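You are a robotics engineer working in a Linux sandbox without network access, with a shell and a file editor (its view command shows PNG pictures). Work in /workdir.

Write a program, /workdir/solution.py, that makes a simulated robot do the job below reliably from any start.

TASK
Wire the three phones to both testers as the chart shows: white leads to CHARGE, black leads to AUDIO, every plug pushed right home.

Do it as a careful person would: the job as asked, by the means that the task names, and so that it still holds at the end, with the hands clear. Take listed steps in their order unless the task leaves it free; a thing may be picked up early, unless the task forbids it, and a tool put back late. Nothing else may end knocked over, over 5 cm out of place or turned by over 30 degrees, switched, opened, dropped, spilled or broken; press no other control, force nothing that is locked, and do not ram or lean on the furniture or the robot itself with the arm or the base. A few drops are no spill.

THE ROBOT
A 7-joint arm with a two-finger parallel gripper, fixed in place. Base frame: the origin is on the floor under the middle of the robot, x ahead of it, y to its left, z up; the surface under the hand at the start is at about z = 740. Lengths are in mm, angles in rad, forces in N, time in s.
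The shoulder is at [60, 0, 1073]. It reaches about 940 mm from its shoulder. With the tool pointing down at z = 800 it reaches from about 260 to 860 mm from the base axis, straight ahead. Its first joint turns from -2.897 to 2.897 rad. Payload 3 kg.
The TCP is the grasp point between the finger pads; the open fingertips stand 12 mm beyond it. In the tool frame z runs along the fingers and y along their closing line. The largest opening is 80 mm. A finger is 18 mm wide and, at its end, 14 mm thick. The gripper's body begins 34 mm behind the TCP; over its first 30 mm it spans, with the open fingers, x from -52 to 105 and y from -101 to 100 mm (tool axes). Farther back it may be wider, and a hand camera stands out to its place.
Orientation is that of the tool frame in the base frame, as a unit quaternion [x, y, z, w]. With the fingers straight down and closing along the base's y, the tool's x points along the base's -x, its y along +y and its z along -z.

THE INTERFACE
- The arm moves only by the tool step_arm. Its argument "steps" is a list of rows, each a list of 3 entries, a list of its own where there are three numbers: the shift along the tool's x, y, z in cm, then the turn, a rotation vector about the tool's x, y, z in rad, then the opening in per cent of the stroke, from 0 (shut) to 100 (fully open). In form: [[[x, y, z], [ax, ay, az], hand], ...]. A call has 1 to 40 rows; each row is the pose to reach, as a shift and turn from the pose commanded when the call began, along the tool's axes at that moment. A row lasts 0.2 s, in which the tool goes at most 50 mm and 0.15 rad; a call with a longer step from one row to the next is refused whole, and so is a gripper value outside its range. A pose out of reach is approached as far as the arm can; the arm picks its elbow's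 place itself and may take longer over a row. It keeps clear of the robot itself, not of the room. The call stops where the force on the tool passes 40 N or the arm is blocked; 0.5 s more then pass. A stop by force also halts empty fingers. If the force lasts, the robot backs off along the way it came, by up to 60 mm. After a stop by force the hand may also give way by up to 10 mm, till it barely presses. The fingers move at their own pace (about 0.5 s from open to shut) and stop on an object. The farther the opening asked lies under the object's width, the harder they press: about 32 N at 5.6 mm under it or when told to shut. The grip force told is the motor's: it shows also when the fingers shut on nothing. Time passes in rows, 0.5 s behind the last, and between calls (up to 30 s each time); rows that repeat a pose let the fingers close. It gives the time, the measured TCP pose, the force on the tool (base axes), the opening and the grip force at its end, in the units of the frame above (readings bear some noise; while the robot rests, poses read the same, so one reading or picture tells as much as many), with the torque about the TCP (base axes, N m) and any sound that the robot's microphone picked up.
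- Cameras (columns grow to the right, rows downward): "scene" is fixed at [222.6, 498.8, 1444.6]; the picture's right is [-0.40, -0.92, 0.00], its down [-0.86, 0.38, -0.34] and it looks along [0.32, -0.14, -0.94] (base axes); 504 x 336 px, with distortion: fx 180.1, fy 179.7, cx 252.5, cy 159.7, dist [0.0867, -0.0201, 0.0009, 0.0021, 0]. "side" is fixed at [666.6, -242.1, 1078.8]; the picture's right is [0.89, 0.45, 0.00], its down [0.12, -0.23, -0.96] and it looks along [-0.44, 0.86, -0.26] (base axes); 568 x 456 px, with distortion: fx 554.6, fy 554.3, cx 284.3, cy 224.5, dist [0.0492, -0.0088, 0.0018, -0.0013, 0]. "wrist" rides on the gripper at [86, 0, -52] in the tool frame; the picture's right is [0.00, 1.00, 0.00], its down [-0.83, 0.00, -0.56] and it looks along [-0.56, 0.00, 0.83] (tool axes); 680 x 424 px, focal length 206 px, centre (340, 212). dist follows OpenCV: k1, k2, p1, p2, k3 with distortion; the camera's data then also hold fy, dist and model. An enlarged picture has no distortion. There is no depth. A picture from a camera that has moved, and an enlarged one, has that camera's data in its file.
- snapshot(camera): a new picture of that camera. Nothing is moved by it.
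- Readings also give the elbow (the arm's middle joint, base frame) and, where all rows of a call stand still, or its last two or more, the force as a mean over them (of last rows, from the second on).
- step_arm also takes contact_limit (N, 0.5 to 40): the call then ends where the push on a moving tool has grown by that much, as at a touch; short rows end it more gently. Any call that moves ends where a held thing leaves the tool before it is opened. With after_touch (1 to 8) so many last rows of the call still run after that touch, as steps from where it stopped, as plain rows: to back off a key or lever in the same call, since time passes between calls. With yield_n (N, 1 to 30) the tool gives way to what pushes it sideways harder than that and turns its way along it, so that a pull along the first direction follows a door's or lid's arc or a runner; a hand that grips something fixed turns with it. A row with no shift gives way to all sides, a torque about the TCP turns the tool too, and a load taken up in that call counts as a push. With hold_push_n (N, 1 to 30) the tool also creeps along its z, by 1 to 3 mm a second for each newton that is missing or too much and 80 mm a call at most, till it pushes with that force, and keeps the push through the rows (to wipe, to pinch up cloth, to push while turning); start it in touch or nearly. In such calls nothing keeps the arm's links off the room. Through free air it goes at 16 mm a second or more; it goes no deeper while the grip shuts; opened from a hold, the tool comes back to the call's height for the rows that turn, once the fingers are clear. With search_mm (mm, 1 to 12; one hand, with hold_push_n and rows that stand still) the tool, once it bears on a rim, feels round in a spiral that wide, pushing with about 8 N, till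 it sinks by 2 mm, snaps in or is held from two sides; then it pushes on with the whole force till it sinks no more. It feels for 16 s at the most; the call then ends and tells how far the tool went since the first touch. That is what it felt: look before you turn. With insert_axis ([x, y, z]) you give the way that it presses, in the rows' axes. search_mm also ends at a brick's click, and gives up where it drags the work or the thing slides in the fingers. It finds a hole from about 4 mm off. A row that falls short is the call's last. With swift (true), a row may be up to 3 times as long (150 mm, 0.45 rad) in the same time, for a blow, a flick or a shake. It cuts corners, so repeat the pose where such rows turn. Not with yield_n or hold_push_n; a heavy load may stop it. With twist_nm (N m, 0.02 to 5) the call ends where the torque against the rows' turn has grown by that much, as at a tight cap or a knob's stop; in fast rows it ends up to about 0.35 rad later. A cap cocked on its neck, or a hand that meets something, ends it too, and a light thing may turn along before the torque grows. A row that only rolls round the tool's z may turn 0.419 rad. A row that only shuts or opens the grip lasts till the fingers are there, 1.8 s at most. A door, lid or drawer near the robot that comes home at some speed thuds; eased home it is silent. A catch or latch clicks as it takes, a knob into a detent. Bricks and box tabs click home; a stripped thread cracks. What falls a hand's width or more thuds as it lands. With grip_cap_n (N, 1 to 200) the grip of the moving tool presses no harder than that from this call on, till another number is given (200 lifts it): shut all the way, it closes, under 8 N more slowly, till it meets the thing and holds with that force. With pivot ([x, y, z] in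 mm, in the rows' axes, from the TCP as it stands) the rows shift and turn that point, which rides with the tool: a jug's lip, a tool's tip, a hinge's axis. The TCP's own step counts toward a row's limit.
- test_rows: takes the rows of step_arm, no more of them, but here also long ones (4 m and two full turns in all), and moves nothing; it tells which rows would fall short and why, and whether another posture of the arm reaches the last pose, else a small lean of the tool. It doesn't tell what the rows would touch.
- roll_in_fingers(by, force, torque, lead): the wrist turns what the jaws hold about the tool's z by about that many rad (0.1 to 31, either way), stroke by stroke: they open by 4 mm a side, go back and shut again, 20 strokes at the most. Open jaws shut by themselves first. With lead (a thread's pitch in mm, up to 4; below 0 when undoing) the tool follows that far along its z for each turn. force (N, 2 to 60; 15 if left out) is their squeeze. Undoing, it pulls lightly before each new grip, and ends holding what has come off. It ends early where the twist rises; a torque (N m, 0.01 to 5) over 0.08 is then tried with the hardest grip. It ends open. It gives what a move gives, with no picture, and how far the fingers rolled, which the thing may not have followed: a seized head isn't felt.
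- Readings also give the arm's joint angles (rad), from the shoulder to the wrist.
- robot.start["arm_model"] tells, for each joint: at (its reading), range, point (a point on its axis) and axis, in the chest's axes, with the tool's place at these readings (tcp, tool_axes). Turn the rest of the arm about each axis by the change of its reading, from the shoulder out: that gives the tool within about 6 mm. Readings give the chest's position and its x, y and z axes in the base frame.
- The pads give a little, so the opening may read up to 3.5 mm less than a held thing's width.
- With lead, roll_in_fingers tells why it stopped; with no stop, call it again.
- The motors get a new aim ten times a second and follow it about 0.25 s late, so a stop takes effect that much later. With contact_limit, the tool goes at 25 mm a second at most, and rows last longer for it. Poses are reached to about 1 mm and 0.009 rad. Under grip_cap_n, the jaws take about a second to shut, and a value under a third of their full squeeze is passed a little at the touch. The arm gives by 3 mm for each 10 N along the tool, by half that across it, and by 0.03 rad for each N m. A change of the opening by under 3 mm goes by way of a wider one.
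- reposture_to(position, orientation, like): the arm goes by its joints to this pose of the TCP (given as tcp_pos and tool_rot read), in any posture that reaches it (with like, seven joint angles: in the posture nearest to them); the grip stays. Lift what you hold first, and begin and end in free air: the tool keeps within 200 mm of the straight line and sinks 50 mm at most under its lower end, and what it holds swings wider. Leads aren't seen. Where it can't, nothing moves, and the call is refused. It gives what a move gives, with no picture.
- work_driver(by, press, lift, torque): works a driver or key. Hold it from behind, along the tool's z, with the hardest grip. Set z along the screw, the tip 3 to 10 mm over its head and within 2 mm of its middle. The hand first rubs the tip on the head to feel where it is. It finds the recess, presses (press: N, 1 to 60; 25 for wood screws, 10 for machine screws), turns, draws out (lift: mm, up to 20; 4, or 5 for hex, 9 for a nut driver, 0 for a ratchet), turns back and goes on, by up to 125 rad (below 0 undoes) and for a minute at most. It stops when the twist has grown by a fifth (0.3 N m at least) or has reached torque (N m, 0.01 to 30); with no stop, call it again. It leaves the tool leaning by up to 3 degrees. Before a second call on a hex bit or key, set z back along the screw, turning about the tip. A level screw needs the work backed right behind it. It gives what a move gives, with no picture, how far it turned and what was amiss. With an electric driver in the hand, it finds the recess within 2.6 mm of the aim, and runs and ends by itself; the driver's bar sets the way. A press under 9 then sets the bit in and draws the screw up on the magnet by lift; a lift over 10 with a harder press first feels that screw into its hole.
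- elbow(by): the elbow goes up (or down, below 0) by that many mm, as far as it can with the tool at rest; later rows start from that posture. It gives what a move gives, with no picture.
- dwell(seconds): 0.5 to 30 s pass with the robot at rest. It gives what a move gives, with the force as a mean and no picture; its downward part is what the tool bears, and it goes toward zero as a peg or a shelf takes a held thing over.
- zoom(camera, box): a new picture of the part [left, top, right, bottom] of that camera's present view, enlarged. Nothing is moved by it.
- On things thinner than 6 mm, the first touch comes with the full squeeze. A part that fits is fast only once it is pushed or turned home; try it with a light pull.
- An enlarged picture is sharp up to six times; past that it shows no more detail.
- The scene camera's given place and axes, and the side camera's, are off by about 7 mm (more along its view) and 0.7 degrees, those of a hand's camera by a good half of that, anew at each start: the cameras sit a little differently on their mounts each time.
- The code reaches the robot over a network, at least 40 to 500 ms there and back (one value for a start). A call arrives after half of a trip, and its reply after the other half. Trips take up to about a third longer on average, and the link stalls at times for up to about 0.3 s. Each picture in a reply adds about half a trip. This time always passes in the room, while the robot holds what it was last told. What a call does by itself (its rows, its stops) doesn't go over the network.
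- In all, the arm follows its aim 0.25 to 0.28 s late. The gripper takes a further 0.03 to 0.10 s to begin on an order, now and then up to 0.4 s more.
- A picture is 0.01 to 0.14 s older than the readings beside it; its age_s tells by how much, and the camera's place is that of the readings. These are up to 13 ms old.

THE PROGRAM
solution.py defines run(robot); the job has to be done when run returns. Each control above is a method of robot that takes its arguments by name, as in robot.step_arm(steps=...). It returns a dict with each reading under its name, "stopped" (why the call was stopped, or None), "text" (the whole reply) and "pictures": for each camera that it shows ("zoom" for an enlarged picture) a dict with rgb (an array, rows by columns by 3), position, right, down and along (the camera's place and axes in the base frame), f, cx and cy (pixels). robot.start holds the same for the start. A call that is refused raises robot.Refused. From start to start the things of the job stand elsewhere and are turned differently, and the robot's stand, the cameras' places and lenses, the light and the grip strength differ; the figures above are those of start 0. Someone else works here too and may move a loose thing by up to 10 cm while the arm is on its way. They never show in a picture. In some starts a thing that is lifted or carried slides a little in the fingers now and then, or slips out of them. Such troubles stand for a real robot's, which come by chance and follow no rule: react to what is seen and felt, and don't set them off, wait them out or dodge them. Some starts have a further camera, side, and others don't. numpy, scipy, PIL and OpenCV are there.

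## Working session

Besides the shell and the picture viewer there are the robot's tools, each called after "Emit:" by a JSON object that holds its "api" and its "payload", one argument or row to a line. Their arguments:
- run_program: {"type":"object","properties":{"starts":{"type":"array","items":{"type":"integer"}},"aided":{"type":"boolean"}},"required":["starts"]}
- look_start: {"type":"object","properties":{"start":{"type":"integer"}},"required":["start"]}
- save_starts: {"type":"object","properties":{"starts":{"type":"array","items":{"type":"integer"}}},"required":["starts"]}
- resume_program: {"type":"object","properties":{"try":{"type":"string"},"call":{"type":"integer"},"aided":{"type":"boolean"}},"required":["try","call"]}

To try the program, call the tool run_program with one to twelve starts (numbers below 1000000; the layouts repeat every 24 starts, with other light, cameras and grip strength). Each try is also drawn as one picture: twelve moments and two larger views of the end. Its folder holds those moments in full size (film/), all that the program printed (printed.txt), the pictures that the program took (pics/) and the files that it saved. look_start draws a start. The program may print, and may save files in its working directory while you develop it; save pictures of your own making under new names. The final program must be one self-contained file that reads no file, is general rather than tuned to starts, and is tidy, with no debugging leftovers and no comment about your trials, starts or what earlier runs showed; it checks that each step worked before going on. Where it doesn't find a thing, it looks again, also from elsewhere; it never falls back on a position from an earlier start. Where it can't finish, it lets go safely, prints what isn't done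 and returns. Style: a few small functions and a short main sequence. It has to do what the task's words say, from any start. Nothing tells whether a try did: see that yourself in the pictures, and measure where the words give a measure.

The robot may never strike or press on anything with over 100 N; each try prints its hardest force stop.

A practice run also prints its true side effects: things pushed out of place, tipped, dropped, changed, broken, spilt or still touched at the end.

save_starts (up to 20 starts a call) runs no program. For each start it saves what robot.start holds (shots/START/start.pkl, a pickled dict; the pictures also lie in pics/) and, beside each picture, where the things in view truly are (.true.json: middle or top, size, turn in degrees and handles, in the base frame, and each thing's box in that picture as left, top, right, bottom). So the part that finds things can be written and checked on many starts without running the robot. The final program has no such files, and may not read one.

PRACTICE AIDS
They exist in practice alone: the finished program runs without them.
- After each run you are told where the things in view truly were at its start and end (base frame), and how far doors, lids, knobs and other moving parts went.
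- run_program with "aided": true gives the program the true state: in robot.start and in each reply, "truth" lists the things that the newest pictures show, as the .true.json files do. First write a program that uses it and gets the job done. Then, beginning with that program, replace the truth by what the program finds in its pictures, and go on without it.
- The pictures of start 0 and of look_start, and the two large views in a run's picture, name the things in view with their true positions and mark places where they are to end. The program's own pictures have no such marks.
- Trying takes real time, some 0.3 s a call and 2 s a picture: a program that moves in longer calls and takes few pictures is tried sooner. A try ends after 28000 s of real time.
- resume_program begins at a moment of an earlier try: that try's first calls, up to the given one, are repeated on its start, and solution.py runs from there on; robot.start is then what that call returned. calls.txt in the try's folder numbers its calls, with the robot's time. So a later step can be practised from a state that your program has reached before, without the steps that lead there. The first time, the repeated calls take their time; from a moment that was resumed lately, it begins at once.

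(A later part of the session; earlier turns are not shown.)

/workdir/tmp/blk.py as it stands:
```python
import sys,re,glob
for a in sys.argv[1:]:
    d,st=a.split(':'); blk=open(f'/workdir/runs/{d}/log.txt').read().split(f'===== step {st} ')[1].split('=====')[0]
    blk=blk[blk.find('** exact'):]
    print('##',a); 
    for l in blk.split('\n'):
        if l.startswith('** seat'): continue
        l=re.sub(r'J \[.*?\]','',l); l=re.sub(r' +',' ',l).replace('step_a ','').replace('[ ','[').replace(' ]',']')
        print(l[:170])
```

```bash
cd /workdir && cat src/30_leads.py
```

```text
# ---------------------------------------------------------------- plugs and cables

@dataclass(eq=False)
class Plug:
    """A loose plug: its body's front, where it points, its middle's height, and how well it was seen."""
    kind: str
    front: np.ndarray
    heading: float
    z: float = 3.5
    score: float = 0.0

    def behind(self, distance):
        return self.front - distance * towards(self.heading)

    @property
    def grip(self):
        return self.behind(GRIP_BACK)

    @property
    def root(self):
        return self.behind(BUILDS[self.kind].length + BOOT)

    def overlaps(self, other):
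        along, across = turn(Z, -self.heading)[:2, :2] @ (other.behind(11) - self.behind(11))
        return abs(along) < 18 and abs(across) < 0.8 * BUILDS[self.kind].width

    def moved(self, other):
        """How far this pose is from another's, in mm."""
        return np.linalg.norm(self.front - other.front) + 30 * abs(wrap(self.heading - other.heading))


class TopView:
    """Maps of how white and how black things stand out from the bench, on a level plane."""

    def __init__(self, low, high, cell, z=3.5):
        self.low, self.cell, self.z = np.array(low, float), cell, z
        self.size = tuple(int(n) for n in (high - self.low) / cell)
        self.maps = {name: np.zeros(self.size[::-1], np.float32) for name in ("white", "black", "seen")}
        self.maps["eye"] = np.zeros((*self.size[::-1], 3), np.float32)

    def flatten(self, view):
        """The view laid on the plane, and where that shows the bench rather than the rig."""
        corners = np.float32([(0, 0), (1, 0), (1, 1), (0, 1)]) * 50
        seen = np.float32([*view.eye[:2] + 100 * view.axes[:2, 2] - self.low]) / self.cell + corners
        pixels = view.project(np.c_[self.low + seen * self.cell, [self.z] * 4])
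        warp = cv2.getPerspectiveTransform(np.float32(pixels), np.float32(seen))
        shown = cv2.warpPerspective(np.ones(view.rgb.shape[:2], np.uint8), warp, self.size, flags=cv2.INTER_NEAREST)
        for low, high in RIG_BOXES + [[-1.5], [1.5]]:
            box = grid(*zip(low, high))
            box[:, 2] = box[:, 2].clip(0, view.eye[2] - 30)
            hidden = view.eye + (box - view.eye) * (view.eye[2] - self.z) / (view.eye[2] - box[:, 2:])
            cv2.fillConvexPoly(shown, cv2.convexHull(np.int32((hidden[:, :2] - self.low) / self.cell)), 0)
        return cv2.warpPerspective(view.rgb, warp, self.size, borderMode=cv2.BORDER_REPLICATE), shown > 0

    def add(self, view, afresh=False):
        """Fill in what this view shows; what earlier ones showed stays, unless it is to be drawn afresh."""
        rgb, shown = self.flatten(view)
        skip = round(3 / self.cell)
        nearest = ndimage.distance_transform_edt(~shown[::skip, ::skip], return_distances=False, return_indices=True)
        mirrored = [np.clip(2 * n - i, 0, len(i.swapaxes(0, k)) - 1) for k, (n, i) in enumerate(zip(nearest, np.indices(nearest.shape[1:])))]
        ground = cv2.resize(cv2.medianBlur(rgb[::skip, ::skip][tuple(mirrored)], 21), self.size)
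        new = shown & (afresh | (self.maps["seen"] == 0))
        r, _, b = ((rgb[new] + 4.0) / (ground[new] + 4.0)).T
        self.maps["white"][new] = ramp(b, 1.1, 1.6) * ramp(b / r, 1.1, 1.35)
        self.maps["black"][new] = ramp(r / np.sqrt(b / r), 0.54, 0.3)
        self.maps["eye"][new | (self.maps["seen"] == 0)] = view.eye
        self.maps["seen"][new] = 1
        return self.derive()

    def derive(self):
        """From the colour maps: where the bench is taken, and where a cable of each colour may run."""
        self.maps["taken"] = np.float32(np.maximum(self.maps["white"], self.maps["black"]) > 0.6)
        for colour, other, full in (("white", "black", 0.65), ("black", "white", 0.55)):
            cable = ramp(cv2.GaussianBlur(self.maps[colour], (0, 0), 1.3 / self.cell), 0, full)
            unknown = np.maximum(1 - self.maps["seen"], cv2.dilate(self.maps[other], None))
            self.maps[colour + " way"] = np.maximum(3 * cable, 2.3 * unknown)
        return self

    def at(self, name, points):
        """The values of a map at an array of points."""
        cells = ((points - self.low) / self.cell).astype(np.float32)
        rows = np.resize(cells, (cells.size // 2000 + 1, 1000, 2))
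        return cv2.remap(self.maps[name], rows, None, cv2.INTER_LINEAR).ravel()[:cells.size // 2].reshape(cells.shape[:-1])

    def eye(self, point):
        """From where the map was seen at a point."""
        column, row = np.clip((point - self.low) / self.cell, 0, np.subtract(self.size, 1)).astype(int)
        return self.maps["eye"][row, column]

    def flat(self, points, eye):
        """Where points in space show on the map."""
        rays = points - eye
        return eye[:2] + rays[..., :2] * (self.z - eye[2]) / rays[..., 2:]

    def draw(self, name, points, width, value):
        cells = np.int32((np.asarray(points) - self.low) / self.cell)
        cv2.polylines(self.maps[name], [cells], False, value, int(width / self.cell))


def stereo(views, middle, z):
    """From two views side by side: a map of what lies at height z, and of what hangs in the "air" over it."""
    tops = [TopView(middle - 120, middle + 120, 0.5, z).add(view) for view in views]
    left, right = (top.maps for top in tops)
    disc = cv2.getStructuringElement(cv2.MORPH_ELLIPSE, (5, 5))
    filled = [np.max([m["white"], m["black"], 1 - m["seen"]], axis=0) for m in (left, right)]
    lying = np.minimum(*(cv2.dilate(f, disc) for f in filled))
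    hanging = [m["taken"] * (cv2.dilate(lying * m["seen"], disc) < 0.5) for m in (left, right)]
    near = tops[0]

    def layer(view, image, height):
        scale = (view.eye[2] - z) / (view.eye[2] - height)
        warp = np.c_[scale * np.eye(2), (1 - scale) * (view.eye[:2] - near.low) / near.cell]
        return cv2.warpAffine(image, warp, near.size, flags=cv2.WARP_INVERSE_MAP)

    near.maps = {name: np.minimum(np.minimum(*filled), np.maximum(left[name], right[name])) for name in ("white", "black")}
    near.maps["seen"] = np.maximum(left["seen"], right["seen"])
    near.maps["air"] = np.max([np.minimum(*map(layer, views, images, [height] * 2))
                               for images in ((hanging[0], right["taken"]), (left["taken"], hanging[1]))
                               for height in np.arange(z + 8, max(z + 20, 44), 2)], axis=0)
    near.derive().maps["taken"] = np.float32(lying * np.maximum(left["taken"], right["taken"]) > 0.6)
    return near


def plug_scores(top, kind, middles, headings, margin):
    """How well a plug's upper face fits at each pose: filled `margin` inside it, empty that far outside."""
    build, eye = BUILDS[kind], top.eye(middles[0, :2])
    ahead, left = (np.c_[towards(headings + angle), 0 * headings] for angle in (0, np.pi / 2))
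    face = 0 if kind == "jack" else 0.4 * build.height

    def mean(us, vs, up=face):
        u, v = (a.reshape(-1, 1, 1) for a in np.meshgrid(us, vs))
        return top.at(build.colour, top.flat(middles + up * Z + u * ahead + v * left, eye)).mean(0)

    def outside(us, vs):
        return np.minimum(mean(us, vs), mean(us, vs, face - 0.7 * build.height))

    end, half, both = build.length / 2, build.width / 2, np.array([-1, 1])
    along, across = np.linspace(3 - end, end - 3, 6), (half - 1.5) * both
    body = mean(along, [margin - half, 0, half - margin])
    sides = (outside(along, [-half - margin]) + outside(along, [half + margin])) / 2
    nose = mean([end - margin], [*across, 0]) - outside([end + margin, end + 3.5], (half - 0.5) * both)
    tail = mean([margin - end], across) - outside([-end - margin, -end - 5], max(half - 1.5, 4.2) * both)
    stub = mean(-end - np.array([2, 6, 10, 14, 18]), [0], 0)
    beyond = mean(end + build.tip + np.array([2, 5, 8]), 1.5 * both)
    return np.sqrt(stub) * body * (0.45 * (body - sides) + 0.3 * nose + 0.25 * tail - 0.2 * beyond).clip(0)


def fit_plug(tops, plug, margin, shifts, turns, rises=(0,), eye=None):
    """The best pose on a grid of changes; rises go along the line of sight from `eye`."""
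    half, middle = BUILDS[plug.kind].length / 2, lifted(plug.behind(BUILDS[plug.kind].length / 2), plug.z)
    sight = Z if eye is None else (eye - middle) / (eye[2] - plug.z)
    dx, dy, dh, dz = (a.ravel() for a in np.meshgrid(shifts, shifts, turns, rises))
    middles, headings = middle + np.c_[dx, dy, 0 * dz] + dz[:, None] * sight, plug.heading + dh
    scores = np.mean([plug_scores(top, plug.kind, middles, headings, margin) for top in tops], axis=0)
    k = scores.argmax()
    front = middles[k, :2] + half * towards(headings[k])
    return Plug(plug.kind, front, wrap(headings[k]), middles[k, 2], scores[k])


def trace(top, colour, start, heading, length, beam=600):
    """Smooth ways along a cable: for each step their (points, headings, costs, parents)."""
    changes = np.array([0, 0.012, -0.012, 0.035, -0.035, 0.08, -0.08, 0.2, -0.2])
    offsets = grid([-1.5, 0, 1.5], [0], [-0.12, -0.06, 0, 0.06, 0.12])
    points = start + offsets[:, :1] * towards(heading + np.pi / 2)
    headings, costs, bends = heading + offsets[:, 2], np.zeros(15), np.zeros(15)
    steps = [(points, headings, costs, np.zeros(15, int))]
    for _ in range(int(length / TRACE_STEP)):
        parent, change = (a.ravel() for a in np.meshgrid(np.arange(len(points)), changes))
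        jolt = change / (0.012 + 0.25 * abs(bends[parent]))
        bends = (bends[parent] + change).clip(-0.6, 0.6)
        points = points[parent] + TRACE_STEP * towards(headings[parent] + bends / 2)
        headings = headings[parent] + bends
        costs = costs[parent] + 3 - top.at(colour + " way", points) + np.log1p(jolt ** 2 / 4) + 2 * bends ** 2
        keep = costs.argsort()
        keep = keep[costs[keep] < costs[keep[0]] + 45]
        cells = np.round(np.c_[points, headings / 0.04, bends / 0.04][keep]) @ [1e9, 1e6, 1e3, 1]
        keep = keep[np.sort(np.unique(cells, return_index=True)[1])]
        areas = np.round(np.c_[points / 6, headings / 0.4][keep]) @ [1e6, 1e3, 1]
        by_area = np.argsort(areas, kind="stable")
        rank = np.arange(len(keep)) - np.searchsorted(areas[by_area], areas[by_area])
        keep = keep[np.sort(by_area[rank < 20])[:beam]]
        points, headings, costs, bends = points[keep], headings[keep], costs[keep], bends[keep]
        steps.append((points, headings, costs, parent[keep]))
    return steps


def cable_of(top, plug, length):
    """Points along the first stretch of a plug's cable, and its headings there toward the plug."""
    way, index = [], 0
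    for points, _, _, parents in trace(top, BUILDS[plug.kind].colour, plug.root, plug.heading + np.pi, length, 100)[::-1]:
        way.insert(0, points[index])
        index = parents[index]
    return np.array(way), bearing_of(-np.gradient(way, axis=0).T)


def find_plugs(top, colour):
    """The plugs of a colour on the bench. Where a cable seems to run on from its nose, a plug is less likely."""
    mass = cv2.GaussianBlur(top.maps[colour], (0, 0), 3.5 / top.cell)
    lumps = top.low + np.argwhere((mass == ndimage.maximum_filter(mass, 7)) & (mass > 0.5))[:, ::-1] * top.cell
    found = []
    for lump, (kind, build) in itertools.product(lumps[lumps[:, 0] > BENCH_FRONT - 15], BUILDS.items()):
        if build.colour == colour:
            plug = fit_plug([top], Plug(kind, lump + [build.length / 2, 0], 0.0), 1.8, span(6, 2), span(np.pi, 0.15))
            found.append(fit_plug([top], plug, 1.4, span(3, 0.75), span(0.12, 0.04)))
    plugs = []
    for plug in sorted(found, key=lambda p: -p.score):
        if plug.score > 0.33 and not any(p.overlaps(plug) for p in plugs):
            ring = plug.front + np.array([5, 7, 9, 11])[:, None, None] * towards(plug.heading + span(1.4, 0.1))
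            runs_on = np.maximum(top.at(colour, ring), 1 - top.at("seen", ring)).max(1).min()
            plugs.append(replace(plug, score=plug.score * (1 - runs_on / 4)))
    return plugs


def join_costs(top, plug, ends):
    """For each end (its root and heading on the map), how poorly a cable leads there from the plug."""
    steps = trace(top, BUILDS[plug.kind].colour, plug.root, plug.heading + np.pi, CABLE_LENGTH + 70)
    return [min((costs + (np.linalg.norm(points - root, axis=1) - 3).clip(0) / 2 + 5 * abs(wrap(headings - heading))).min()
                + ((n * TRACE_STEP - CABLE_LENGTH) / 25) ** 2
                for n, (points, headings, costs, _) in enumerate(steps) if n * TRACE_STEP > CABLE_LENGTH - 90)
            for root, heading in ends]


def patch(points, heading, us, vs):
    """For each point a grid round it, `us` along the heading and `vs` across."""
    u, v = (a.reshape(-1, 1) for a in np.meshgrid(us, vs))
    return np.asarray(points)[..., None, :] + u * towards(heading) + v * towards(heading + np.pi / 2)


def clutter(top, point, heading, width, name="taken"):
    """The area of things (mm²) where the fingers come down beside something that wide."""
    across = width / 2 + np.arange(2.5, GRIP_PLAY + FINGER_THICKNESS + 1)
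    return top.at(name, patch(point, heading, span(10, 1), np.r_[across, -across])).sum()
```

```bash
cd /workdir && cat src/40_plan.py src/50_work.py src/60_main.py
```

```text
# ---------------------------------------------------------------- which plug goes where

def camera_pose(eye, lean):
    rot = tool_axes(0, lean)
    return np.array(eye, float) - rot @ CAMERA_PLACE, rot


def look_down(hand, point, height, zoom, sides=(0,), upright=0.0):
    """Pictures of a point from as nearly above it as the arm can get, `sides` to its left."""
    for slope in (0, 0.15, 0.3, 0.45, 0.7, 1.1):
        lean = min(np.arctan(slope) - upright, 0.3)
        poses = [camera_pose(point + [-slope * height, side, height], lean) for side in sides]
        if all(hand.can(*pose) for pose in poses):
            break
    views = []
    for pose in poses:
        hand.travel(*pose, opening=0)
        views.append(hand.look(point, zoom))
    return views


def loose_plugs(top, seated, doubts):
    """The likeliest plugs for the empty sockets, the colours that fall short, and whether there are more."""
    found = [next((checked for seen, checked in doubts if seen.kind == plug.kind and seen.moved(plug) < 8), plug)
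             for colour in ("white", "black") for plug in find_plugs(top, colour)]
    plugs, short, more = [], set(), False
    for kind, build in BUILDS.items():
        due = sum(s[0] == kind and s not in seated for s in SOCKETS)
        likely = sorted((p for p in found if p.kind == kind and p.score > 0.27), key=lambda p: -p.score)
        plugs += likely[:due + min(due, 2)]
        short |= {build.colour} if sum(p.score > 0.58 for p in likely) < due else set()
        more |= any(p.score > 0.7 for p in likely[due:])
    return plugs, short, more


def survey(hand, seated, doubts, y):
    """A map of the bench seen from above `y`, and beside the testers too if plugs are missing."""
    top = TopView((-400, -372), (150, 430), 1.0)
    hand.travel(*camera_pose((-200, y, 305), -0.27), opening=0)
    for box in ((60, 140, 350, 321), (330, 140, 620, 321), (215, 0, 465, 156), (0, 0, 250, 156), (430, 0, 680, 156)):
        top.add(hand.look(box=box))
    plugs, short, more = loose_plugs(top, seated, doubts)
    for side in (1, -1) if "white" in short else (-1, 1):
        if short:
            hand.travel(*camera_pose((-200, side * 270, 280), 0.2), opening=0)
            top.add(hand.look(np.array([30, side * 340, 0]), 5), afresh=True)
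            plugs, short, more = loose_plugs(top, seated, doubts)
    return top, plugs, more


def pairings(ends, most):
    """All ways to make up to so many pairs of the ends."""
    if len(ends) < 2 or most == 0:
        yield []
        return
    yield from pairings(ends[1:], most)
    for k in range(1, len(ends)):
        yield from ([(ends[0], ends[k])] + rest for rest in pairings(ends[1:k] + ends[k + 1:], most - 1))


def kind_of(end):
    return end.kind if isinstance(end, Plug) else end[0]


def memory_cost(pair, known):
    """How far the two ends are from having been one lead at the last look."""
    def change(now, before):
        if isinstance(now, Plug) and isinstance(before, Plug) and now.kind == before.kind:
            return min(now.moved(before) / 4, 16)
        return 0 if now == before else 20
    return min((change(pair[0], a) + change(pair[1], b) for lead in known for a, b in (lead, lead[::-1])), default=20)


def fold_cost(a, b):
    """How unlike two plugs lie to those of a folded lead: side by side, the same way round."""
    if not isinstance(b, Plug):
        return 10
    apart, ahead = b.front - a.front, unit(towards(a.heading) + towards(b.heading))
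    return min((abs(np.linalg.norm(apart) - 42) + abs(apart @ ahead)) / 5 + 10 * abs(wrap(a.heading - b.heading)), 16)


def pair_up(top, plugs, links, seated, known):
    """The leads, each a loose plug and its other end: a loose plug, or the socket that it is in."""
    def on_map(end):
        if isinstance(end, Plug):
            return end.root, end.heading
        root = mouth(end) - (BUILDS[end[0]].length + BOOT) * X
        return top.flat(root, top.eye(root[:2])), 0.0

    leads = []
    for kinds in ({"wide", "slim"}, {"jack"}):
        due = [link for link in links if kind_of(link[0]) in kinds and not seated.issuperset(link)]
        ends = [plug for plug in plugs if plug.kind in kinds] + [s for link in due for s in link if s in seated]
        costs = {}
        for k, a in enumerate(ends):
            mates = [b for b in ends[k + 1:] if {kind_of(a), kind_of(b)} == kinds]
            if mates and isinstance(a, Plug):
                for b, cost in zip(mates, join_costs(top, a, [on_map(b) for b in mates])):
                    doubt = sum(25 * max(0.75 - end.score, 0) for end in (a, b) if isinstance(end, Plug))
                    costs[a, b] = min(0.6 * cost, 22) + min(memory_cost((a, b), known), 20) + fold_cost(a, b) + doubt - 52
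        leads += min(pairings(ends, len(due)), key=lambda pairs: sum(costs.get(pair, np.inf) for pair in pairs))
    return leads


def covers(way, plug):
    """How much a cable along these points would hinder a grip on the plug."""
    return ramp(np.linalg.norm(way - plug.grip, axis=1).min(), 40, 18)


def plugged_way(first, second):
    """Roughly where a lead will lie between two sockets."""
    t = np.linspace(0, 1, 50)[:, None]
    depth = 4 / 3 * np.sqrt(max(CABLE_LENGTH ** 2 - 1.3 * (first[1] - second[1]) ** 2, 0)) / 2
    return np.c_[-32 - 3 * depth * t * (1 - t), first[1] + (second[1] - first[1]) * t * t * (3 - 2 * t)]


def first_move(top, lead, link, misses):
    """(cost, plug, socket): the better way to begin a link with a lead that lies loose."""
    moves = []
    for (a, b), (first, second) in itertools.product((lead, lead[::-1]), (link, link[::-1])):
        if a.kind == first[0]:
            sweep = np.linspace((-70, first[1]), (a.behind(230) + b.behind(230)) / 2, 30)
            cost = (covers(sweep, b) + (abs(a.front[1] - first[1]) + abs(b.front[1] - second[1])) / 400
                    + 0.5 * ramp(clutter(top, a.grip, a.heading, BUILDS[a.kind].width + 4), 10, 40)
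                    + sum(0.3 for miss in misses if np.linalg.norm(miss.pos[:2] - a.grip) < 20))
            moves.append((cost, a, first))
    return min(moves, key=lambda move: move[0], default=(np.inf, None, None))


def odd_move(plugs, links, seated):
    """For want of a whole lead: the likeliest plug and a socket of its kind, of a begun link if there is one."""
    sockets = [s for link in sorted(links, key=seated.isdisjoint) for s in link if s not in seated]
    for plug, socket in itertools.product(sorted(plugs, key=lambda p: -p.score), sockets):
        if plug.kind == socket[0]:
            return plug, socket
    raise Trouble("no plug was found for the empty sockets")


def next_move(top, leads, links, seated, misses):
    """The plug to take next and its socket: a begun link first, else so that cables cover few loose plugs."""
    for plug, end in leads:
        if not isinstance(end, Plug):
            return plug, next(s for link in links if end in link for s in link if s != end)
    links = [link for link in links if not seated.intersection(link)]
    moves = {(lead, link): first_move(top, lead, link, misses) for lead in leads for link in links}
    moves = {key: move for key, move in moves.items() if move[1]}
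    hinder = {(link, lead): sum(covers(plugged_way(*link), plug) for plug in lead) for lead in leads for link in links}
    buried = {lead: sum(ramp(clutter(top, p.grip, p.heading, BUILDS[p.kind].width + 4), 10, 40) for p in lead)
              for lead in leads}

    @functools.cache
    def best(leads, links):
        options = [(move[0] + sum(hinder[link, other] for other in leads - {lead}) + 0.3 * buried[lead] * len(leads)
                    + best(leads - {lead}, links - {link})[0], move[1:])
                   for (lead, link), move in moves.items() if lead in leads and link in links]
        return min(options, key=lambda option: option[0], default=(0, None))

    return best(frozenset(leads), frozenset(links))[1]


# ---------------------------------------------------------------- handling

# A way to take hold: the hand's pose, the width between the fingers, the way in from the side, the
# range of the opening once they are shut, how the plug lies then, and whether it can go in so.
Hold = namedtuple("Hold", "pos rot width entry gaps plug square")


def grip_pose(point, heading, lean=0.0, level=0.0):
    """The pose that has the fingers' ends at a level, on either side of a point."""
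    rot = tool_axes(heading, lean)
    return lifted(point, level + 3.5 + 7 * abs(lean)) - (FINGERTIP - 3.5) * rot[:, 2], rot


def socket_lean(hand, socket):
    """The least lean with which the hand reaches a socket."""
    return next((lean for lean in (0, 0.1, 0.2) if hand.reaches(*grip_pose((-GRIP_BACK, socket[1]), 0, lean, 32))), 0.3)


def exact_plug(views, seen, eye):
    """The exact pose and kind of a plug that was seen from `eye`."""
    tops = [TopView(seen.front - 100, seen.front + 100, 0.5).add(view) for view in views]
    between, fits = (views[0].eye + views[1].eye) / 2, []
    for kind in (k for k, build in BUILDS.items() if build.colour == BUILDS[seen.kind].colour):
        fit = fit_plug(tops, replace(seen, kind=kind), 1.6, span(6, 1.5), span(0.18, 0.06), range(0, 36, 5), eye=eye)
        fits.append(fit_plug(tops, fit, 0.9, span(1.5, 0.5), span(0.06, 0.03), span(3, 1.5), between))
    best = max(fits, key=lambda fit: fit.score)
    fine = fit_plug(tops, best, 0.4, span(0.6, 0.3), span(0.03, 0.015), span(1.4, 0.7), between)
    return replace(fine, score=best.score)


def look_closer(hand, top, seen):
    """The plug as a close look shows it, and a map round it at the height where it lies."""
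    views = look_down(hand, lifted(seen.behind(45), seen.z), 200, 2.2, (50, -50), 0.27)
    plug = exact_plug(views, seen, top.eye(seen.front))
    return plug, stereo(views, plug.behind(45), plug.z)


def grip_spots(near, plug):
    """[(cost, point, heading, thickness)] on a plug and its cable; all else goes on the map as "other"."""
    build = BUILDS[plug.kind]
    cable, headings = cable_of(near, plug, 120)
    count = (np.minimum.accumulate(ndimage.maximum_filter1d(near.at(build.colour, cable), 3)) > 0.3).sum()
    near.maps["other"] = near.maps["taken"].copy()
    near.draw("other", [plug.behind(-4), plug.behind(build.length)], build.width + 4, 0)
    near.draw("other", [plug.behind(-build.tip), plug.root, *cable[:min(count, 8)]], 8, 0)
    return [(0, plug.grip, plug.heading, build.width), (20, plug.behind(4), plug.heading, build.width),
            *((18 + k / 2, cable[k], headings[k], CABLE_WIDTH) for k in range(1, count - 1, 2))]


def ways_in(near, point, heading):
    """[(cost, offset)] of places near a hold where the shut fingers come down, and the plug up, clear of cables."""
    offsets = grid(span(52, 4), span(52, 4), [0])
    fingers = patch(point + offsets[:, :2], heading, span(12, 2), span(FINGER_THICKNESS + 4, 2))
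    nose = patch(point + offsets[:, :2], heading, np.arange(14, 29, 2), span(8, 2))
    costs = (near.at("air", fingers).sum(1) + 0.4 * near.at("air", nose).sum(1)).clip(0, 30)
    costs += 0.2 * near.at("other", fingers).sum(1).clip(0, 25) + 0.15 * np.linalg.norm(offsets, axis=1)
    return [(costs[k], offsets[k]) for k in costs.argsort()]


def holds(hand, near, plug, socket, seated):
    """(cost, hold) for each way to take hold that the hand has room for. Shutting turns a thing square."""
    lying = plug.z - BUILDS[plug.kind].height / 2 < 2.5
    for cost, point, along, thickness in grip_spots(near, plug):
        thin, square = thickness == CABLE_WIDTH, cost == 0 and plug.z < 12
        level = (0 if thin else 1) if lying else plug.z - 3.5
        for skew, square in itertools.product(span(1.05 if thin else 0.6, 0.15), {square, False}):
            heading = along + skew if square else wrap(2 * (along + skew)) / 2
            width = thickness / np.cos(skew) + 18 * np.tan(abs(skew))
            least = socket_lean(hand, socket) if square else 0
            poses = (grip_pose(point, heading, lean, level) for lean in (0, 0.1, 0.2, 0.3) if lean >= least)
            pose = next((pose for pose in poses if hand.can(*pose, seated)), None)
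            if pose and point[0] > BENCH_FRONT:
                front = point + turn(Z, skew)[:2, :2] @ (plug.front - point)
                held = replace(plug, front=front, heading=wrap(plug.heading + skew))
                gaps = (0.8, 4.6) if thin else (thickness - 2.7, thickness + 0.3 if square else width + 1.5)
                crowd = clutter(near, point, heading, width, "taken" if thin else "other")
                yield (cost + 14 * (cost == 0 and not square) + 12 * abs(skew) + min(0.7 * crowd, 40 + 0.1 * crowd),
                       Hold(*pose, width, None, gaps, held, square))


def best_hold(hand, near, plug, socket, seated, misses):
    """The best way to take hold: of the plug so that it can go in, else of it or its cable, to move it."""
    least, best = np.inf, None
    for cost, hold in sorted(holds(hand, near, plug, socket, seated), key=lambda option: option[0]):
        cost += 12 * sum(np.linalg.norm(hold.pos - miss.pos) < 8 and np.allclose(hold.rot, miss.rot, atol=0.7)
                         and miss.square == hold.square for miss in misses)
        if cost < least:
            effort, entry = next((way for way in ways_in(near, hold.pos[:2], bearing_of(-hold.rot[:, 0]))
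                                  if hand.can(hold.pos + way[1] + HOVER * Z, hold.rot, seated)), (np.inf, None))
            if cost + effort < least:
                least, best = cost + effort, hold._replace(entry=entry)
    if best is None:
        raise Trouble("the plug cannot be reached")
    return best


def lower(hand, pos, past=0.0):
    """Come down gently to a point, or a little past it; how far above it the hand ends."""
    heights = [h for h in (8, 5, 3, 1.8, 0.8, 0, -0.6, -1.2) if -past <= h < hand.aim[0][2] - pos[2]]
    hand.go(*(pos + h * Z for h in heights), step=4.5, contact_limit=3)
    return hand.pos[2] - pos[2]


def pinch(hand, hold):
    """Take the hold. The fingers come in shut, so that no other cable gets between them."""
    over = hold.pos + HOVER * Z
    hand.move((lifted(over + hold.entry, 90), hold.rot), lifted(over + hold.entry, 65), opening=0)
    hand.move(over + hold.entry, over + hold.entry, over, step=8, contact_limit=8)
    hand.move(opening=hold.width + 2 * GRIP_PLAY, rest=2)
    hand.settle(1.0)
    if lower(hand, hold.pos, 1.2 * (hold.gaps[0] < 1)) > 3.5:
        raise Trouble("the fingers came down on something")
    hand.go(hand.aim[0] + 0.3 * Z * hand.force[2].clip(0, 6))
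    hand.go(opening=0, rest=4)
    if not hold.gaps[0] < hand.gap < hold.gaps[1]:
        raise Trouble(f"the fingers shut to {hand.gap} mm")


def let_go(hand):
    """Open a little and draw the fingers straight up; if a cable pulls, open wide and move off it."""
    if hand.opening == 0:
        hand.go(opening=hand.gap + 4.3, rest=2)
    hand.go(hand.aim[0] + 16 * Z, step=8)
    for aside in (0, 15, -15):
        start = lifted(hand.aim[0], min(hand.aim[0][2], 55)) + aside * hand.aim[1][:, 1] if aside else hand.aim[0]
        hand.go(start, opening=70 if aside else 35, step=10)
        if start[2] >= 100 or hand.go(lifted(start, 100), step=10, contact_limit=6):
            return


def carry(hand, hold, pos, rot):
    """Draw the held lead out the way the fingers came in, and take it over the cables to a pose."""
    hand.go(hand.aim[0] + HOVER * Z, step=5)
    out = hand.aim[0] + hold.entry if hold else hand.aim[0]
    start_rot, high = hand.aim[1], lifted(out, CARRY_HEIGHT)
    clear = high + min(-45 - high[0], 0) * X
    if not hand.go(out, high, clear, (lifted(pos, CARRY_HEIGHT), rot), pos, step=20, contact_limit=8):
        if hand.gap > 0.8:
            here = hand.aim[0]
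            hand.go((lifted(clear, here[2]), start_rot) if here[2] > 65 else here, lifted(out, here[2]), step=20)
            lower(hand, out - 5 * Z)
        raise Trouble("the lead is caught, or has slipped out")


def set_aside(hand, top, hold, plug, seated):
    """Bring the held lead to where its plug can be gripped squarely, and put it down."""
    (pos, rot), width, pivot = hand.aim, BUILDS[plug.kind].width, plug.behind(190)
    floor, places = FINGERTIP + 5 + 7 * np.hypot(*rot[:2, 2]), []
    for grip in grid(np.arange(-255, -59, 15), plug.grip[1] + span(150, 15), [0])[:, :2]:
        shift, ahead = np.linalg.norm(grip - plug.grip), bearing_of(grip - pivot)
        spin = turn(Z, np.clip(wrap(ahead - plug.heading), *np.array([-2.2, 2.2]) - bearing_of(-rot[:, 0])))
        end = lifted(grip + (spin @ (pos - lifted(plug.grip, 0)))[:2], floor)
        if shift > 25 and abs(grip[1]) < 320 and end[0] > BENCH_FRONT and hand.can(end, spin @ rot, seated):
            square = hand.can(*grip_pose(grip + [12, 0], ahead, 0.1), seated)
            crowd = (clutter(top, grip, ahead, width + 10) + clutter(top, grip, ahead, width - 20)
                     + clutter(top, end[:2], ahead, 0) / 2)
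            places.append((shift + abs(np.linalg.norm(grip - pivot) - 176) + 25 * abs(ahead) + 300 * (not square)
                           + min(crowd, 200), end, spin @ rot))
    if not places:
        raise Trouble("there is no room for the plug")
    _, end, end_rot = min(places, key=lambda place: place[0])
    carry(hand, hold, end + 8 * Z, end_rot)
    lower(hand, end)


def push(hand, distance, force=16.0):
    """Push toward the rig until something stops the hand firmly, and ease off."""
    hand.go(hand.aim[0] + distance * X, step=1.5, contact_limit=max(force + min(hand.force[0], 0), 3))
    hand.go(hand.aim[0] + 0.2 * min(hand.force[0] + 3, 0) * X)


def insert(hand, socket, front):
    """Push the held plug in till it snaps; `front` is its body's front in the tool frame. True if it went in."""
    def standing_out():
        return -(hand.pos + hand.rot @ front)[0]

    tip = BUILDS[socket[0]].tip
    hand.heard.discard("snap")
    hand.go(hand.aim[0] + (standing_out() + 6) * X, step=2, contact_limit=5)
    for force in (16, 20, 24):
        if force > 16 or standing_out() > tip - 1.5:
            hand.go(hand.aim[0] - 1 * X)
            hand.go(rest=3, hold_push_n=10, search_mm=4 + (force - 16) / 4, insert_axis=(X @ hand.aim[1]).tolist())
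            hand.aim = hand.pos, hand.aim[1]
        push(hand, max(standing_out(), 0) + 9, force)
        if "snap" in hand.heard:
            return True
    return standing_out() < tip - 4


def plug_in(hand, top, hold, socket, seated):
    """Carry the held plug to its socket and push it home; if it will not go in, put it down."""
    plug, build, gap = hold.plug, BUILDS[hold.plug.kind], hand.gap
    height = plug.z if plug.z - build.height / 2 > 1.5 else build.height / 2
    front = (lifted(plug.front, height) - hand.pos) @ hand.rot * [1, 0, 1]
    rot = turn(Z, -plug.heading) @ hold.rot
    ready = mouth(socket) - (build.tip + 6) * X - rot @ front
    carry(hand, hold, ready + [-25, 0, 18], rot)
    hand.move(ready - 8 * X, step=12, rest=2)
    hand.move(ready, rest=2)
    hand.settle()
    if abs(hand.gap - gap) > 1.5:
        raise Trouble("the plug slipped out")
    if not insert(hand, socket, front):
        hand.move(ready - 15 * X, step=4)
        set_aside(hand, top, None, Plug(plug.kind, (hand.aim[0] + rot @ front)[:2], 0.0), seated)
        raise Trouble("the plug did not go in")


def gap_in_view(view, socket):
    """How far the plug in a socket stands out from home, or None if there is no plug."""
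    build = BUILDS[socket[0]]
    top = TopView((-100, socket[1] - 50), (0, socket[1] + 50), 0.25, SOCKET_HEIGHT).add(view)
    xs = np.arange(-build.length - 22, -12, 0.25)
    xs = xs[top.at("seen", np.c_[xs, 0 * xs + socket[1]]) == 1]
    widths = 0.25 * top.at(build.colour, sheet(socket[1] * Y, X, Y, xs, span(build.width / 2 + 1, 0.25))[..., :2]).sum(0)
    slope = (-build.length - view.eye[0]) / (view.eye[2] - SOCKET_HEIGHT)
    rear = 0.5 - build.length - (0 if socket[0] == "jack" else 0.35 * build.height * slope)
    gaps = np.arange(-1.5, build.tip + 1, 0.1)
    models = np.interp(xs + gaps[:, None] - rear, [-BOOT - 0.3, -BOOT + 0.3, -0.4, 0.4], [CABLE_WIDTH, 4.4, 5.4, build.width])
    scales = (np.median(widths / models, axis=1, keepdims=True)).clip(0.85, 1.05)
    gap = gaps[((scales * models - widths) ** 2).clip(0, build.width ** 2 / 4).sum(1).argmin()]
    body, boot = widths[xs > rear - gap], widths[abs(xs - rear + gap + 5) < 3]
    return gap if len(body) and np.median(body) > 0.7 * build.width and np.median(boot) > 2 else None


def seat_gap(hand, socket):
    """The gap of a socket's plug; one that is not seen is sought from the sides too."""
    views = (look_down(hand, mouth(socket) - 30 * X, 200, 4.5, (side,))[0] for side in (0, 40, -40))
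    return next((gap for gap in (gap_in_view(view, socket) for view in views) if gap is not None), None)


def push_again(hand, socket, gap):
    """Grip a plug that stands out of its socket by its boot, and push it home."""
    lean = socket_lean(hand, socket)
    pos, rot = grip_pose((-gap - BUILDS[socket[0]].length - 11 - 8 * lean, socket[1]), 0, lean, SOCKET_HEIGHT - 4)
    hand.move((pos + 60 * Z, rot), pos + 12 * Z, opening=14, rest=2)
    hand.settle()
    if lower(hand, pos) < 3:
        hand.go(opening=0, rest=4)
        push(hand, gap + 9)
    let_go(hand)


def is_home(hand, socket):
    """Look whether the socket has a plug, and push that home if it stands out."""
    gap = seat_gap(hand, socket)
    for allowed in (1.1, 1.4, 1.4):
        if gap is not None and gap > allowed:
            push_again(hand, socket, gap)
            gap = seat_gap(hand, socket)
    return gap is not None


# ---------------------------------------------------------------- the job

class Job:
    """What is known so far: the filled sockets, which ends belong together, and what did not work."""

    def __init__(self, hand, links):
        self.hand, self.links = hand, links
        self.seated, self.tried = set(), set()
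        self.leads, self.doubts, self.misses, self.idle = [], [], [], 0

    def check_sockets(self):
        """Look at every socket that has had a plug; True if all twelve are filled."""
        self.hand.heard.discard("pop")
        self.seated = {socket for socket in SOCKETS if socket in self.tried and is_home(self.hand, socket)}
        return len(self.seated) == len(SOCKETS)

    def choose(self):
        """Look over the bench: its map, the plug to take next and the socket for it."""
        self.idle += 1
        if self.idle % 4 == 0:
            self.doubts = []
        top, plugs, more = survey(self.hand, self.seated, self.doubts, (90, 0, -90)[self.idle % 3])
        if more or self.idle % 4 == 3 or "pop" in self.hand.heard:
            self.check_sockets()
            plugs = loose_plugs(top, self.seated, self.doubts)[0]
        leads = pair_up(top, plugs, self.links, self.seated, self.leads)
        self.leads += leads
        move = next_move(top, leads, self.links, self.seated, self.misses)
        return top, *(move or odd_move(plugs, self.links, self.seated))

    def step(self):
        """Put one plug in, or move one to where it can be gripped."""
        hand = self.hand
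        top, seen, socket = self.choose()
        plug, near = look_closer(hand, top, seen)
        real = plug.score > 0.45 - 0.025 * self.idle
        if plug.kind != seen.kind or not real:
            self.doubts.append((seen, replace(plug, score=plug.score * real)))
            raise Trouble("the plug is not where it was")
        hold = best_hold(hand, near, plug, socket, self.seated, self.misses)
        self.idle = 0
        self.misses.append(hold)
        pinch(hand, hold)
        if not hold.square:
            set_aside(hand, top, hold, hold.plug, self.seated)
            return let_go(hand)
        self.tried.add(socket)
        plug_in(hand, top, hold, socket, self.seated)
        self.leads = [tuple(socket if end is seen else end for end in lead) for lead in self.leads]
        let_go(hand)
        if "snap" in hand.heard or is_home(hand, socket):
            self.seated.add(socket)
            self.misses.pop()

    def wire(self):
        for _ in range(MAX_STEPS):
            try:
                if len(self.seated) == len(SOCKETS) and self.check_sockets():
                    return
                self.step()
            except (Trouble, self.hand.robot.Refused) as trouble:
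                print("Trying again:", trouble)
                let_go(self.hand)
        raise Trouble(f"these sockets are still empty: {[s for s in SOCKETS if s not in self.seated]}")


def run(robot):
    hand = Hand(robot)
    try:
        find_rig(hand)
        Job(hand, read_chart(hand, calibrate(hand))).wire()
        print("All twelve plugs are home.")
    except (Trouble, robot.Refused) as trouble:
        print("Not done:", trouble)
    hand.rise(200)
```

```bash
cd /workdir && cat src/dev_common.py src/dev_log.py; cat tmp/ed.py; ls; ls tmp
```

```text
# ---- development only
import pickle as _pk, time as _time, functools as _ft
from PIL import Image as _Im
np.set_printoptions(precision=2, suppress=True, linewidth=170)
def _save_view(name, v, **extra):
    _Im.fromarray(v.rgb).save(name + '.png', compress_level=3)
    _pk.dump(dict(picture={k: x for k, x in v.picture.items() if k != 'rgb'}, eye=v.eye, axes=v.axes, **extra), open(name + '.pkl', 'wb'))
def _trace(name, show=lambda r: r):
    f = globals()[name]
    @_ft.wraps(f)
    def g(*a, **k):
        t = _time.process_time(); r = f(*a, **k)
        print(f'  [{name} {_time.process_time()-t:.1f}s]', show(r)); return r
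    globals()[name] = g
_logf=None
def _log(*a):
    global _logf
    if _logf is None: _logf=open('log.txt','w')
    _logf.write(' '.join(map(str,a))+'\n'); _logf.flush()
_ncall=[0]
def _why(s): return '' if not s else 'touch' if 'changed by as much' in s else 'STOP '+s[:160]
class _Spy:
    def __init__(s,robot): s._r=robot; s.start=robot.start; s.Refused=robot.Refused; s.hand=None; s.truth=robot.start.get('truth')
    def __getattr__(s,name):
        f=getattr(s._r,name)
        def g(**k):
            r=f(**k); _ncall[0]+=1
            if r.get('truth'): s.truth=r['truth']
            if name not in('zoom','snapshot','test_rows') and s.hand:
                h=s.hand; old=h.reading; h.reading=r
                o=' '.join(f'{a[:7]}={np.round(b,1)}' for a,b in k.items() if a not in('steps','position','orientation'))
                hd=np.degrees(np.arctan2(h.rot[0,1]*-1,h.rot[1,1]))
                _log(f"{_ncall[0]} t{r['clock']:.0f} {name[:6]} n{len(k.get('steps',[]))} {o or ''} pos {np.round(h.pos,1)} h{hd:.0f} F {np.round(h.force,1)} gap {h.gap} J {np.round(r['joint angles'],1)} {_why(r['stopped'])} {r.get('sound') or ''}")
                if 'search_mm' in k or 'heard' in r['text'] or 'sound' in r['text']: _log('   TEXT',' | '.join(l for l in r['text'].split('\n') if not l.startswith(('clock','tcp','tool_','force','moment','finger','gripper','joint','elbow','chest'))))
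                h.reading=old
            return r
        return g
_Hand_init=Hand.__init__
def _init(self,robot):
    spy=_Spy(robot); spy.hand=self; _Hand_init(self,spy)
Hand.__init__=_init
MAX_STEPS=26
def _fmt(e): return f'{e.kind[0]}({e.front[0]:.0f},{e.front[1]:.0f},{np.degrees(e.heading):.0f}|{e.score*100:.0f})' if isinstance(e,Plug) else f'[{e[0][0]}{e[1]:.0f}]'
def _hook(name, after=None, before=None):
    f=globals()[name]
    def g(*a,**k):
        if before: before(*a,**k)
        t=_time.process_time()
        try: r=f(*a,**k)
        except Trouble as e: _log(f'!! {name}: {e}'); raise
        if after: after(r,_time.process_time()-t,*a,**k)
        return r
    globals()[name]=g
_H=[None]; _tag=['x']; _step=[0]
_look=Hand.look
def _look2(self,*a,**k):
    v=_look(self,*a,**k); _H[0]=self
    _pk.dump(dict(picture={k: x for k, x in v.picture.items() if k != 'rgb'}, eye=v.eye, axes=v.axes, pos=self.pos, rot=self.rot, truth=_truth(self), rgb=cv2.imencode('.jpg',v.rgb,[1,97,cv2.IMWRITE_JPEG_SAMPLING_FACTOR,cv2.IMWRITE_JPEG_SAMPLING_FACTOR_444])[1]), open(f'v{_step[0]:02d}_{_ncall[0]:04d}_{_tag[0]}.pkl','wb'))
    return v
Hand.look=_look2
def _truth(h):
    out=[]
    for t in h.robot.truth or []:
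        if 'plug' in t['name']:
            c=(np.array(t['centre'])-h.origin)@h.axes; out.append((t['name'].split()[0],c,wrap(np.radians(t['yaw']+90)-np.arctan2(h.axes[1,0],h.axes[0,0])),t['tilt']))
    return out
def _near_truth(h,p):
    T=_truth(h)
    if not T: return ''
    n,c,hd,tilt=min(T,key=lambda t:np.linalg.norm(t[1][:2]-p[:2])); f=c[:2]+{'wide':11.5,'slim':11,'black':8}[n]*towards(hd)
    return f' TRUE {n} front {np.round(f,1)} z{c[2]:.1f} h{np.degrees(hd):.0f} tilt{tilt}' if np.linalg.norm(c[:2]-p[:2])<25 else ''
def _settag(t):
    def f(*a,**k): _tag[0]=t
    return f
def _sv(hand,seated,doubts,y):
    _tag[0]='survey'; _step[0]+=1; _log(f'===== step {_step[0]} call {_ncall[0]} seated',' '.join(_fmt(s) for s in SOCKETS if s in seated),'y',y); _pk.dump((hand.origin,hand.axes,hand.mount,hand.shoulder,set(seated)),open(f'f{_step[0]:02d}.pkl','wb'))
_hook('survey',before=_sv,after=lambda r,t,*a,**k:_log(f'** survey {t:.1f}s',' '.join(map(_fmt,r[1])),'extra' if r[2] else ''))
_hook('pair_up',after=lambda r,t,*a:_log(f'** leads {t:.1f}s',' '.join(_fmt(a)+'~'+_fmt(b) for a,b in r)))
_hook('next_move',after=lambda r,t,*a:r and _log(f'** move',_fmt(r[0]),'->',_fmt(r[1])))
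_hook('odd_move',after=lambda r,t,*a:_log(f'** move',_fmt(r[0]),'->',_fmt(r[1]),'ODD'))
_hook('look_closer',before=_settag('hover'),after=lambda r,t,h,top,p:_log(f'** exact {t:.1f}s',_fmt(r[0]),np.round(r[0].front,1),f'z {r[0].z:.1f} p 0',_near_truth(h,r[0].grip)))
_hook('best_hold',after=lambda r,t,h,near,p,*a:_log(f'** hold {t:.1f}s','SQUARE' if r.square else 'cable' if r.gaps[0]<1 else 'plug',np.round(r.pos),f'h{np.degrees(bearing_of(-r.rot[:,0])):.0f} lean {np.hypot(*r.rot[:2,2]):.1f} skew {wrap(r.plug.heading-p.heading):.2f} w{r.width:.1f} entry',r.entry[:2],'clutter',round(float(clutter(near,r.pos[:2],bearing_of(-r.rot[:,0]),r.width,'other')))))
_hook('set_aside',before=lambda *a:_log('** set_aside',_fmt(a[3])),after=lambda r,t,h,*a:_log(f'** put down {t:.1f}s',np.round(h.pos)))
_hook('plug_in'); _hook('carry')
_hook('push_again',before=lambda h,s,g:_log('** push again',_fmt(s),round(g,1)))
def _pinched(r,t,h,hold):
    _tag[0]='grip'; h.look(h.pos+h.rot@[0,0,9],6); _log('** gripped gap',h.gap,'above',round(h.pos[2]-hold.pos[2],1),_near_truth(h,h.pos))
_hook('pinch',after=_pinched)
def _pre(h,s,front):
    _tag[0]='held'; h.look(h.pos+h.rot@[0,0,9],6); _log('** ready:',_fmt(s),'front at',np.round(h.pos+h.rot@front-[0,s[1],35],1),_near_truth(h,h.pos))
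_hook('insert',before=_pre,after=lambda r,t,h,s,front:_log('** pushed',r,'snap' in h.heard,np.round(h.pos+h.rot@front-[0,s[1],35],1)))
_hook('seat_gap',before=_settag('seat'))
_hook('gap_in_view',after=lambda r,t,v,s:_log('** seat',_fmt(s),r if r is None else round(r,2),_near_truth(_H[0],mouth(s)-[10,0,0])))
_hook('calibrate',after=lambda r,t,h:_log('** frame',h.origin,h.mount[:3],np.degrees(h.mount[3:]),h.shoulder))
_hook('read_chart',after=lambda r,t,*a:_log('** links',[(a[1],b[1]) for a,b in r]))
_print=print
def print(*a,**k):
    if not str(a[0]).startswith('Try'): _print(f'{_step[0]} steps:',*a,**k)
    _log('PRINT',*a)
def sub(path, old, new):
    path='/workdir/src/'+path
    s=open(path).read(); assert s.count(old)==1,(path,old,s.count(old)); open(path,'w').write(s.replace(old,new))
def between(path, a, b, new):
    path='/workdir/src/'+path
    s=open(path).read(); i=s.index(a); j=s.index(b,i) if b else len(s); open(path,'w').write(s[:i]+new+s[j:])
H,A,R,L,P,W,M='00_head.py 10_hand.py 20_rig.py 30_leads.py 40_plan.py 50_work.py 60_main.py'.split()
__pycache__
build.sh
dev.py
pics
runs
shots
solution.py
src
src_v1
src_v2
src_v3
start0
tmp
a.png
b.png
ba.py
blk.py
card.py
cases.py
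coarse.py
crop.py
det.py
e1.py
e2.py
e3.py
e4.py
ed.py
exact.py
grips.py
ins.py
lib.py
m.py
mkset.py
mont.py
mos.py
near.py
o.png
pair.py
scene0.png
scene1.png
seat.py
show.py
showset.py
smoke.py
steps.py
surv.py
sv.py
sv2.py
t1.py
t10.py
t11.py
t2.py
t3.py
t4.py
t5.py
t6.py
t7.py
t8.py
t9.py
tr.py
wrist0.png
wrist1.png
x2.npy
```

```bash
cd /workdir/tmp && python blk.py 018_start26:13 | tail -40; echo ------; python blk.py 018_start39:6 | tail -40
```

```text
418 t749 n4 hold_pu=10 search_=6.0 insert_=[-1. 0. 0.2] pos [-10.3 228.8 46.] h0 F [-8. -0.1 0.1] gap 14.8 
 TEXT mean force: [-8.0, -0.07, 0.11] | the tool went since the first touch: [0.0, -0.5, 0.0]
419 t751 n6 contact=16.0 pos [-10.3 228.8 46.] h0 F [-2.7 -0.9 0.1] gap 14.8 touch 
420 t752 n1 pos [-10.3 228.8 46.] h0 F [-2.3 0.3 -1.3] gap 14.8 
** pushed True False [4.8 -0.7 -0.1]
421 t753 n3 pos [-10.6 229.3 47.2] h0 F [-2.8 1.3 -0.4] gap 18.7 
422 t754 n2 pos [-10.4 228.3 61.7] h0 F [-3.1 0.1 -3.1] gap 19.0 
423 t756 n1 pos [-10.4 228.3 62.] h0 F [-0.7 0.1 -0.3] gap 34.8 
424 t758 n4 contact=6 pos [-9.9 228.2 81.9] h-0 F [-5.4 -2. 6.7] gap 35.1 touch 
425 t760 n4 pos [-8.2 238. 82.2] h-2 F [1.2 -0.7 -0.2] gap 70.3 STOP stopped in row 4: the force on the tool passed its limit at 54 N (the readings are from after the sto
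426 t762 n2 contact=6 pos [-10.3 245.7 98.7] h-1 F [-0.1 0.1 0.3] gap 70.3 
427 t764 n5 pos [56.4 231. 181.5] h0 F [-0. 0. 0.8] gap 0.0 
** push again [w230] 1.7
429 t766 n8 pos [-36.3 232.3 53.2] h0 F [-0.1 0.5 -0.5] gap 14.2 
430 t768 n3 pos [-36.6 230.2 55.] h0 F [-0.2 0.3 0.] gap 14.2 
431 t770 n6 contact=3 pos [-36.1 230.5 43.4] h0 F [-0.3 -0.6 -0.1] gap 14.2 
432 t771 n5 pos [-36.8 230.8 43.5] h0 F [-0.5 -0.4 0.] gap 3.4 
433 t774 n8 contact=15.5 pos [-35.1 230.2 42.3] h0 F [-0.7 -1.5 -0.1] gap 3.5 touch 
 TEXT heard: snap | stops so far: 1, the hardest at 54 N | stopped in row 7: the force on the tool changed by as much as was asked; the commanded pose now lies on the row
434 t774 n1 pos [-35.2 230.6 42.8] h-0 F [-1. -2.1 0.1] gap 3.5 
435 t776 n3 pos [-35.3 230.7 44.] h-0 F [-0. -0.3 -0.2] gap 6.8 
436 t777 n2 pos [-35.2 230.6 59.5] h-0 F [1.2 -0.4 0.1] gap 6.8 
437 t778 n1 pos [-35.1 230.6 59.5] h-0 F [0.1 -0. -0.1] gap 35.0 
438 t781 n5 contact=6 pos [-35.2 230.5 100.7] h-0 F [0.2 -0.2 0.3] gap 35.0 
439 t783 n6 pos [56.6 230.6 183.4] h-0 F [0.2 0.1 0.3] gap 0.0 
441 t784 n3 pos [56.5 230.8 183.5] h-0 F [-0.2 -0.2 -0.3] gap 0.0 
443 t786 n3 pos [57. 198.1 183.1] h-0 F [0.2 -0.8 0.1] gap 0.0 
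445 t788 n3 pos [55.9 165.8 183.9] h-0 F [-0.1 -0.4 -0.4] gap 0.0 
447 t790 n4 pos [55.8 88.8 183.3] h-0 F [0.3 -0.2 -0.] gap 0.0 
449 t792 n5 pos [56.3 3.7 183.] h-0 F [0.2 -0.7 -0.1] gap 0.0 
451 t794 n5 pos [56.5 -82.1 183.] h-0 F [-0.3 -0.3 0.4] gap 0.0 
453 t797 n6 pos [55.8 62.4 182.3] h-0 F [0.4 0.4 -0.2] gap 0.0 
455 t799 n5 pos [55.5 -22.9 182.] h-0 F [-0. -0.5 -0.1] gap 0.0 
457 t801 n5 pos [55.9 -108.9 182.4] h-0 F [-0.2 -0.5 -0.1] gap 0.0 
459 t803 n4 pos [55.8 -164.9 182.3] h-0 F [0.2 -0.4 -0.1] gap 0.0 
461 t805 n3 pos [55.2 -197.2 182.9] h-0 F [0.1 -0.3 0.4] gap 0.0 
463 t806 n3 pos [55.8 -228.9 182.8] h-0 F [0.3 -0.2 -0.2] gap 0.0 
PRINT All twelve plugs are home.
465 t808 n1 pos [55.6 -228.8 199.2] h-0 F [-0.2 0.1 -0.8] gap 0.0 

------
## 018_start39:6
** exact 0.9s w(-35,242,43|100) [-34.7 241.7] z 3.5 p 0 TRUE wide front [-34.7 242.1] z4.0 h43 tilt90
** hold 0.5s SQUARE [-48. 232. 15.] h9 lean 0.3 skew -0.60 w31.7 entry [-8. -8.] clutter 0
186 t308 n5 pos [-53.8 223. 65.5] h8 F [1.1 -0.3 0.1] gap 0.1 
187 t310 n8 contact=8 pos [-45.9 230. 25.4] h8 F [0.4 -0.5 -0.2] gap 0.1 
188 t312 n3 pos [-46.1 229.9 25.4] h8 F [0.1 -0.2 0.2] gap 39.1 
189 t313 n3 pos [-47.1 231.8 25.1] h9 F [-0.3 -0.1 0.2] gap 39.1 
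190 t315 n6 contact=3 pos [-47.8 232.9 15.4] h9 F [0.4 0.6 -0.6] gap 39.1 
191 t316 n1 pos [-47.7 232.9 15.5] h9 F [0. -0.2 -0.] gap 39.1 
192 t318 n5 pos [-48.6 232.3 14.6] h9 F [-0.1 -0.3 0.2] gap 15.5 
** gripped gap 15.5 above -0.6 TRUE wide front [-33.1 234.5] z4.0 h8 tilt91
194 t320 n2 pos [-48.2 233.1 25.1] h9 F [0.2 0.1 0.] gap 15.5 
195 t324 n8 contact=8 pos [-58.5 197.1 64.3] h0 F [0. 0.3 -0.5] gap 15.2 
196 t326 n5 pos [-41.1 198.2 45.6] h0 F [0.1 0. 0.] gap 15.2 
197 t327 n3 pos [-34.6 198.7 45.8] h0 F [0.3 -0. -0.6] gap 15.2 
198 t328 n3 pos [-31.9 197.7 46.1] h-0 F [-0.1 -0.1 -0.2] gap 15.2 
199 t330 n3 pos [-32.3 198.4 44.9] h-0 F [-0.2 0. -0.2] gap 15.2 
200 t331 n3 pos [-32.3 198.4 44.8] h0 F [0.2 -0.2 -0.2] gap 15.2 
** ready: [w198] front at [-14.7 0.5 -0.7] TRUE wide front [-16.8 198.2] z35.0 h-0 tilt91
202 t334 n11 contact=5 pos [-21. 198.4 44.9] h0 F [1.7 -0.4 0.9] gap 15.2 touch 
203 t336 n9 contact=16 pos [-15. 198.2 45.] h0 F [-11.5 -0.8 1.6] gap 15.2 
 TEXT heard: snap
204 t337 n1 pos [-15. 198.2 45.] h0 F [-9.9 -2.7 2.6] gap 15.2 
** pushed True True [2.6 0.2 -0.6]
205 t339 n3 pos [-15. 198.2 45.] h0 F [0.1 -0. -0.1] gap 19.0 
206 t340 n2 pos [-12. 199.8 59.7] h0 F [-1.7 0.1 -2.] gap 18.9 
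207 t342 n1 pos [-12.1 199.1 60.4] h0 F [-2.3 1.1 -0.6] gap 34.8 
208 t343 n4 contact=6 pos [-11.9 198.1 62.] h0 F [0.3 -0. 0.5] gap 35.3 touch 
209 t344 n2 pos [-11.8 203.2 58.] h0 F [-0.7 -0.1 1.6] gap 70.0 STOP stopped in row 2: the force on the tool passed its limit at 40 N (the readings are from after the sto
210 t346 n5 contact=6 pos [-10.7 207.3 79.6] h-0 F [0.7 -0. 3.1] gap 70.0 touch 
211 t348 n3 pos [-9.8 205.6 79.7] h0 F [0.7 -0.3 0.7] gap 70.3 STOP stopped in row 3: the force on the tool passed its limit at 43 N (the readings are from after the stop
212 t349 n3 contact=6 pos [-10.6 194.5 100.9] h-0 F [0.6 0.2 0.9] gap 69.2 
```

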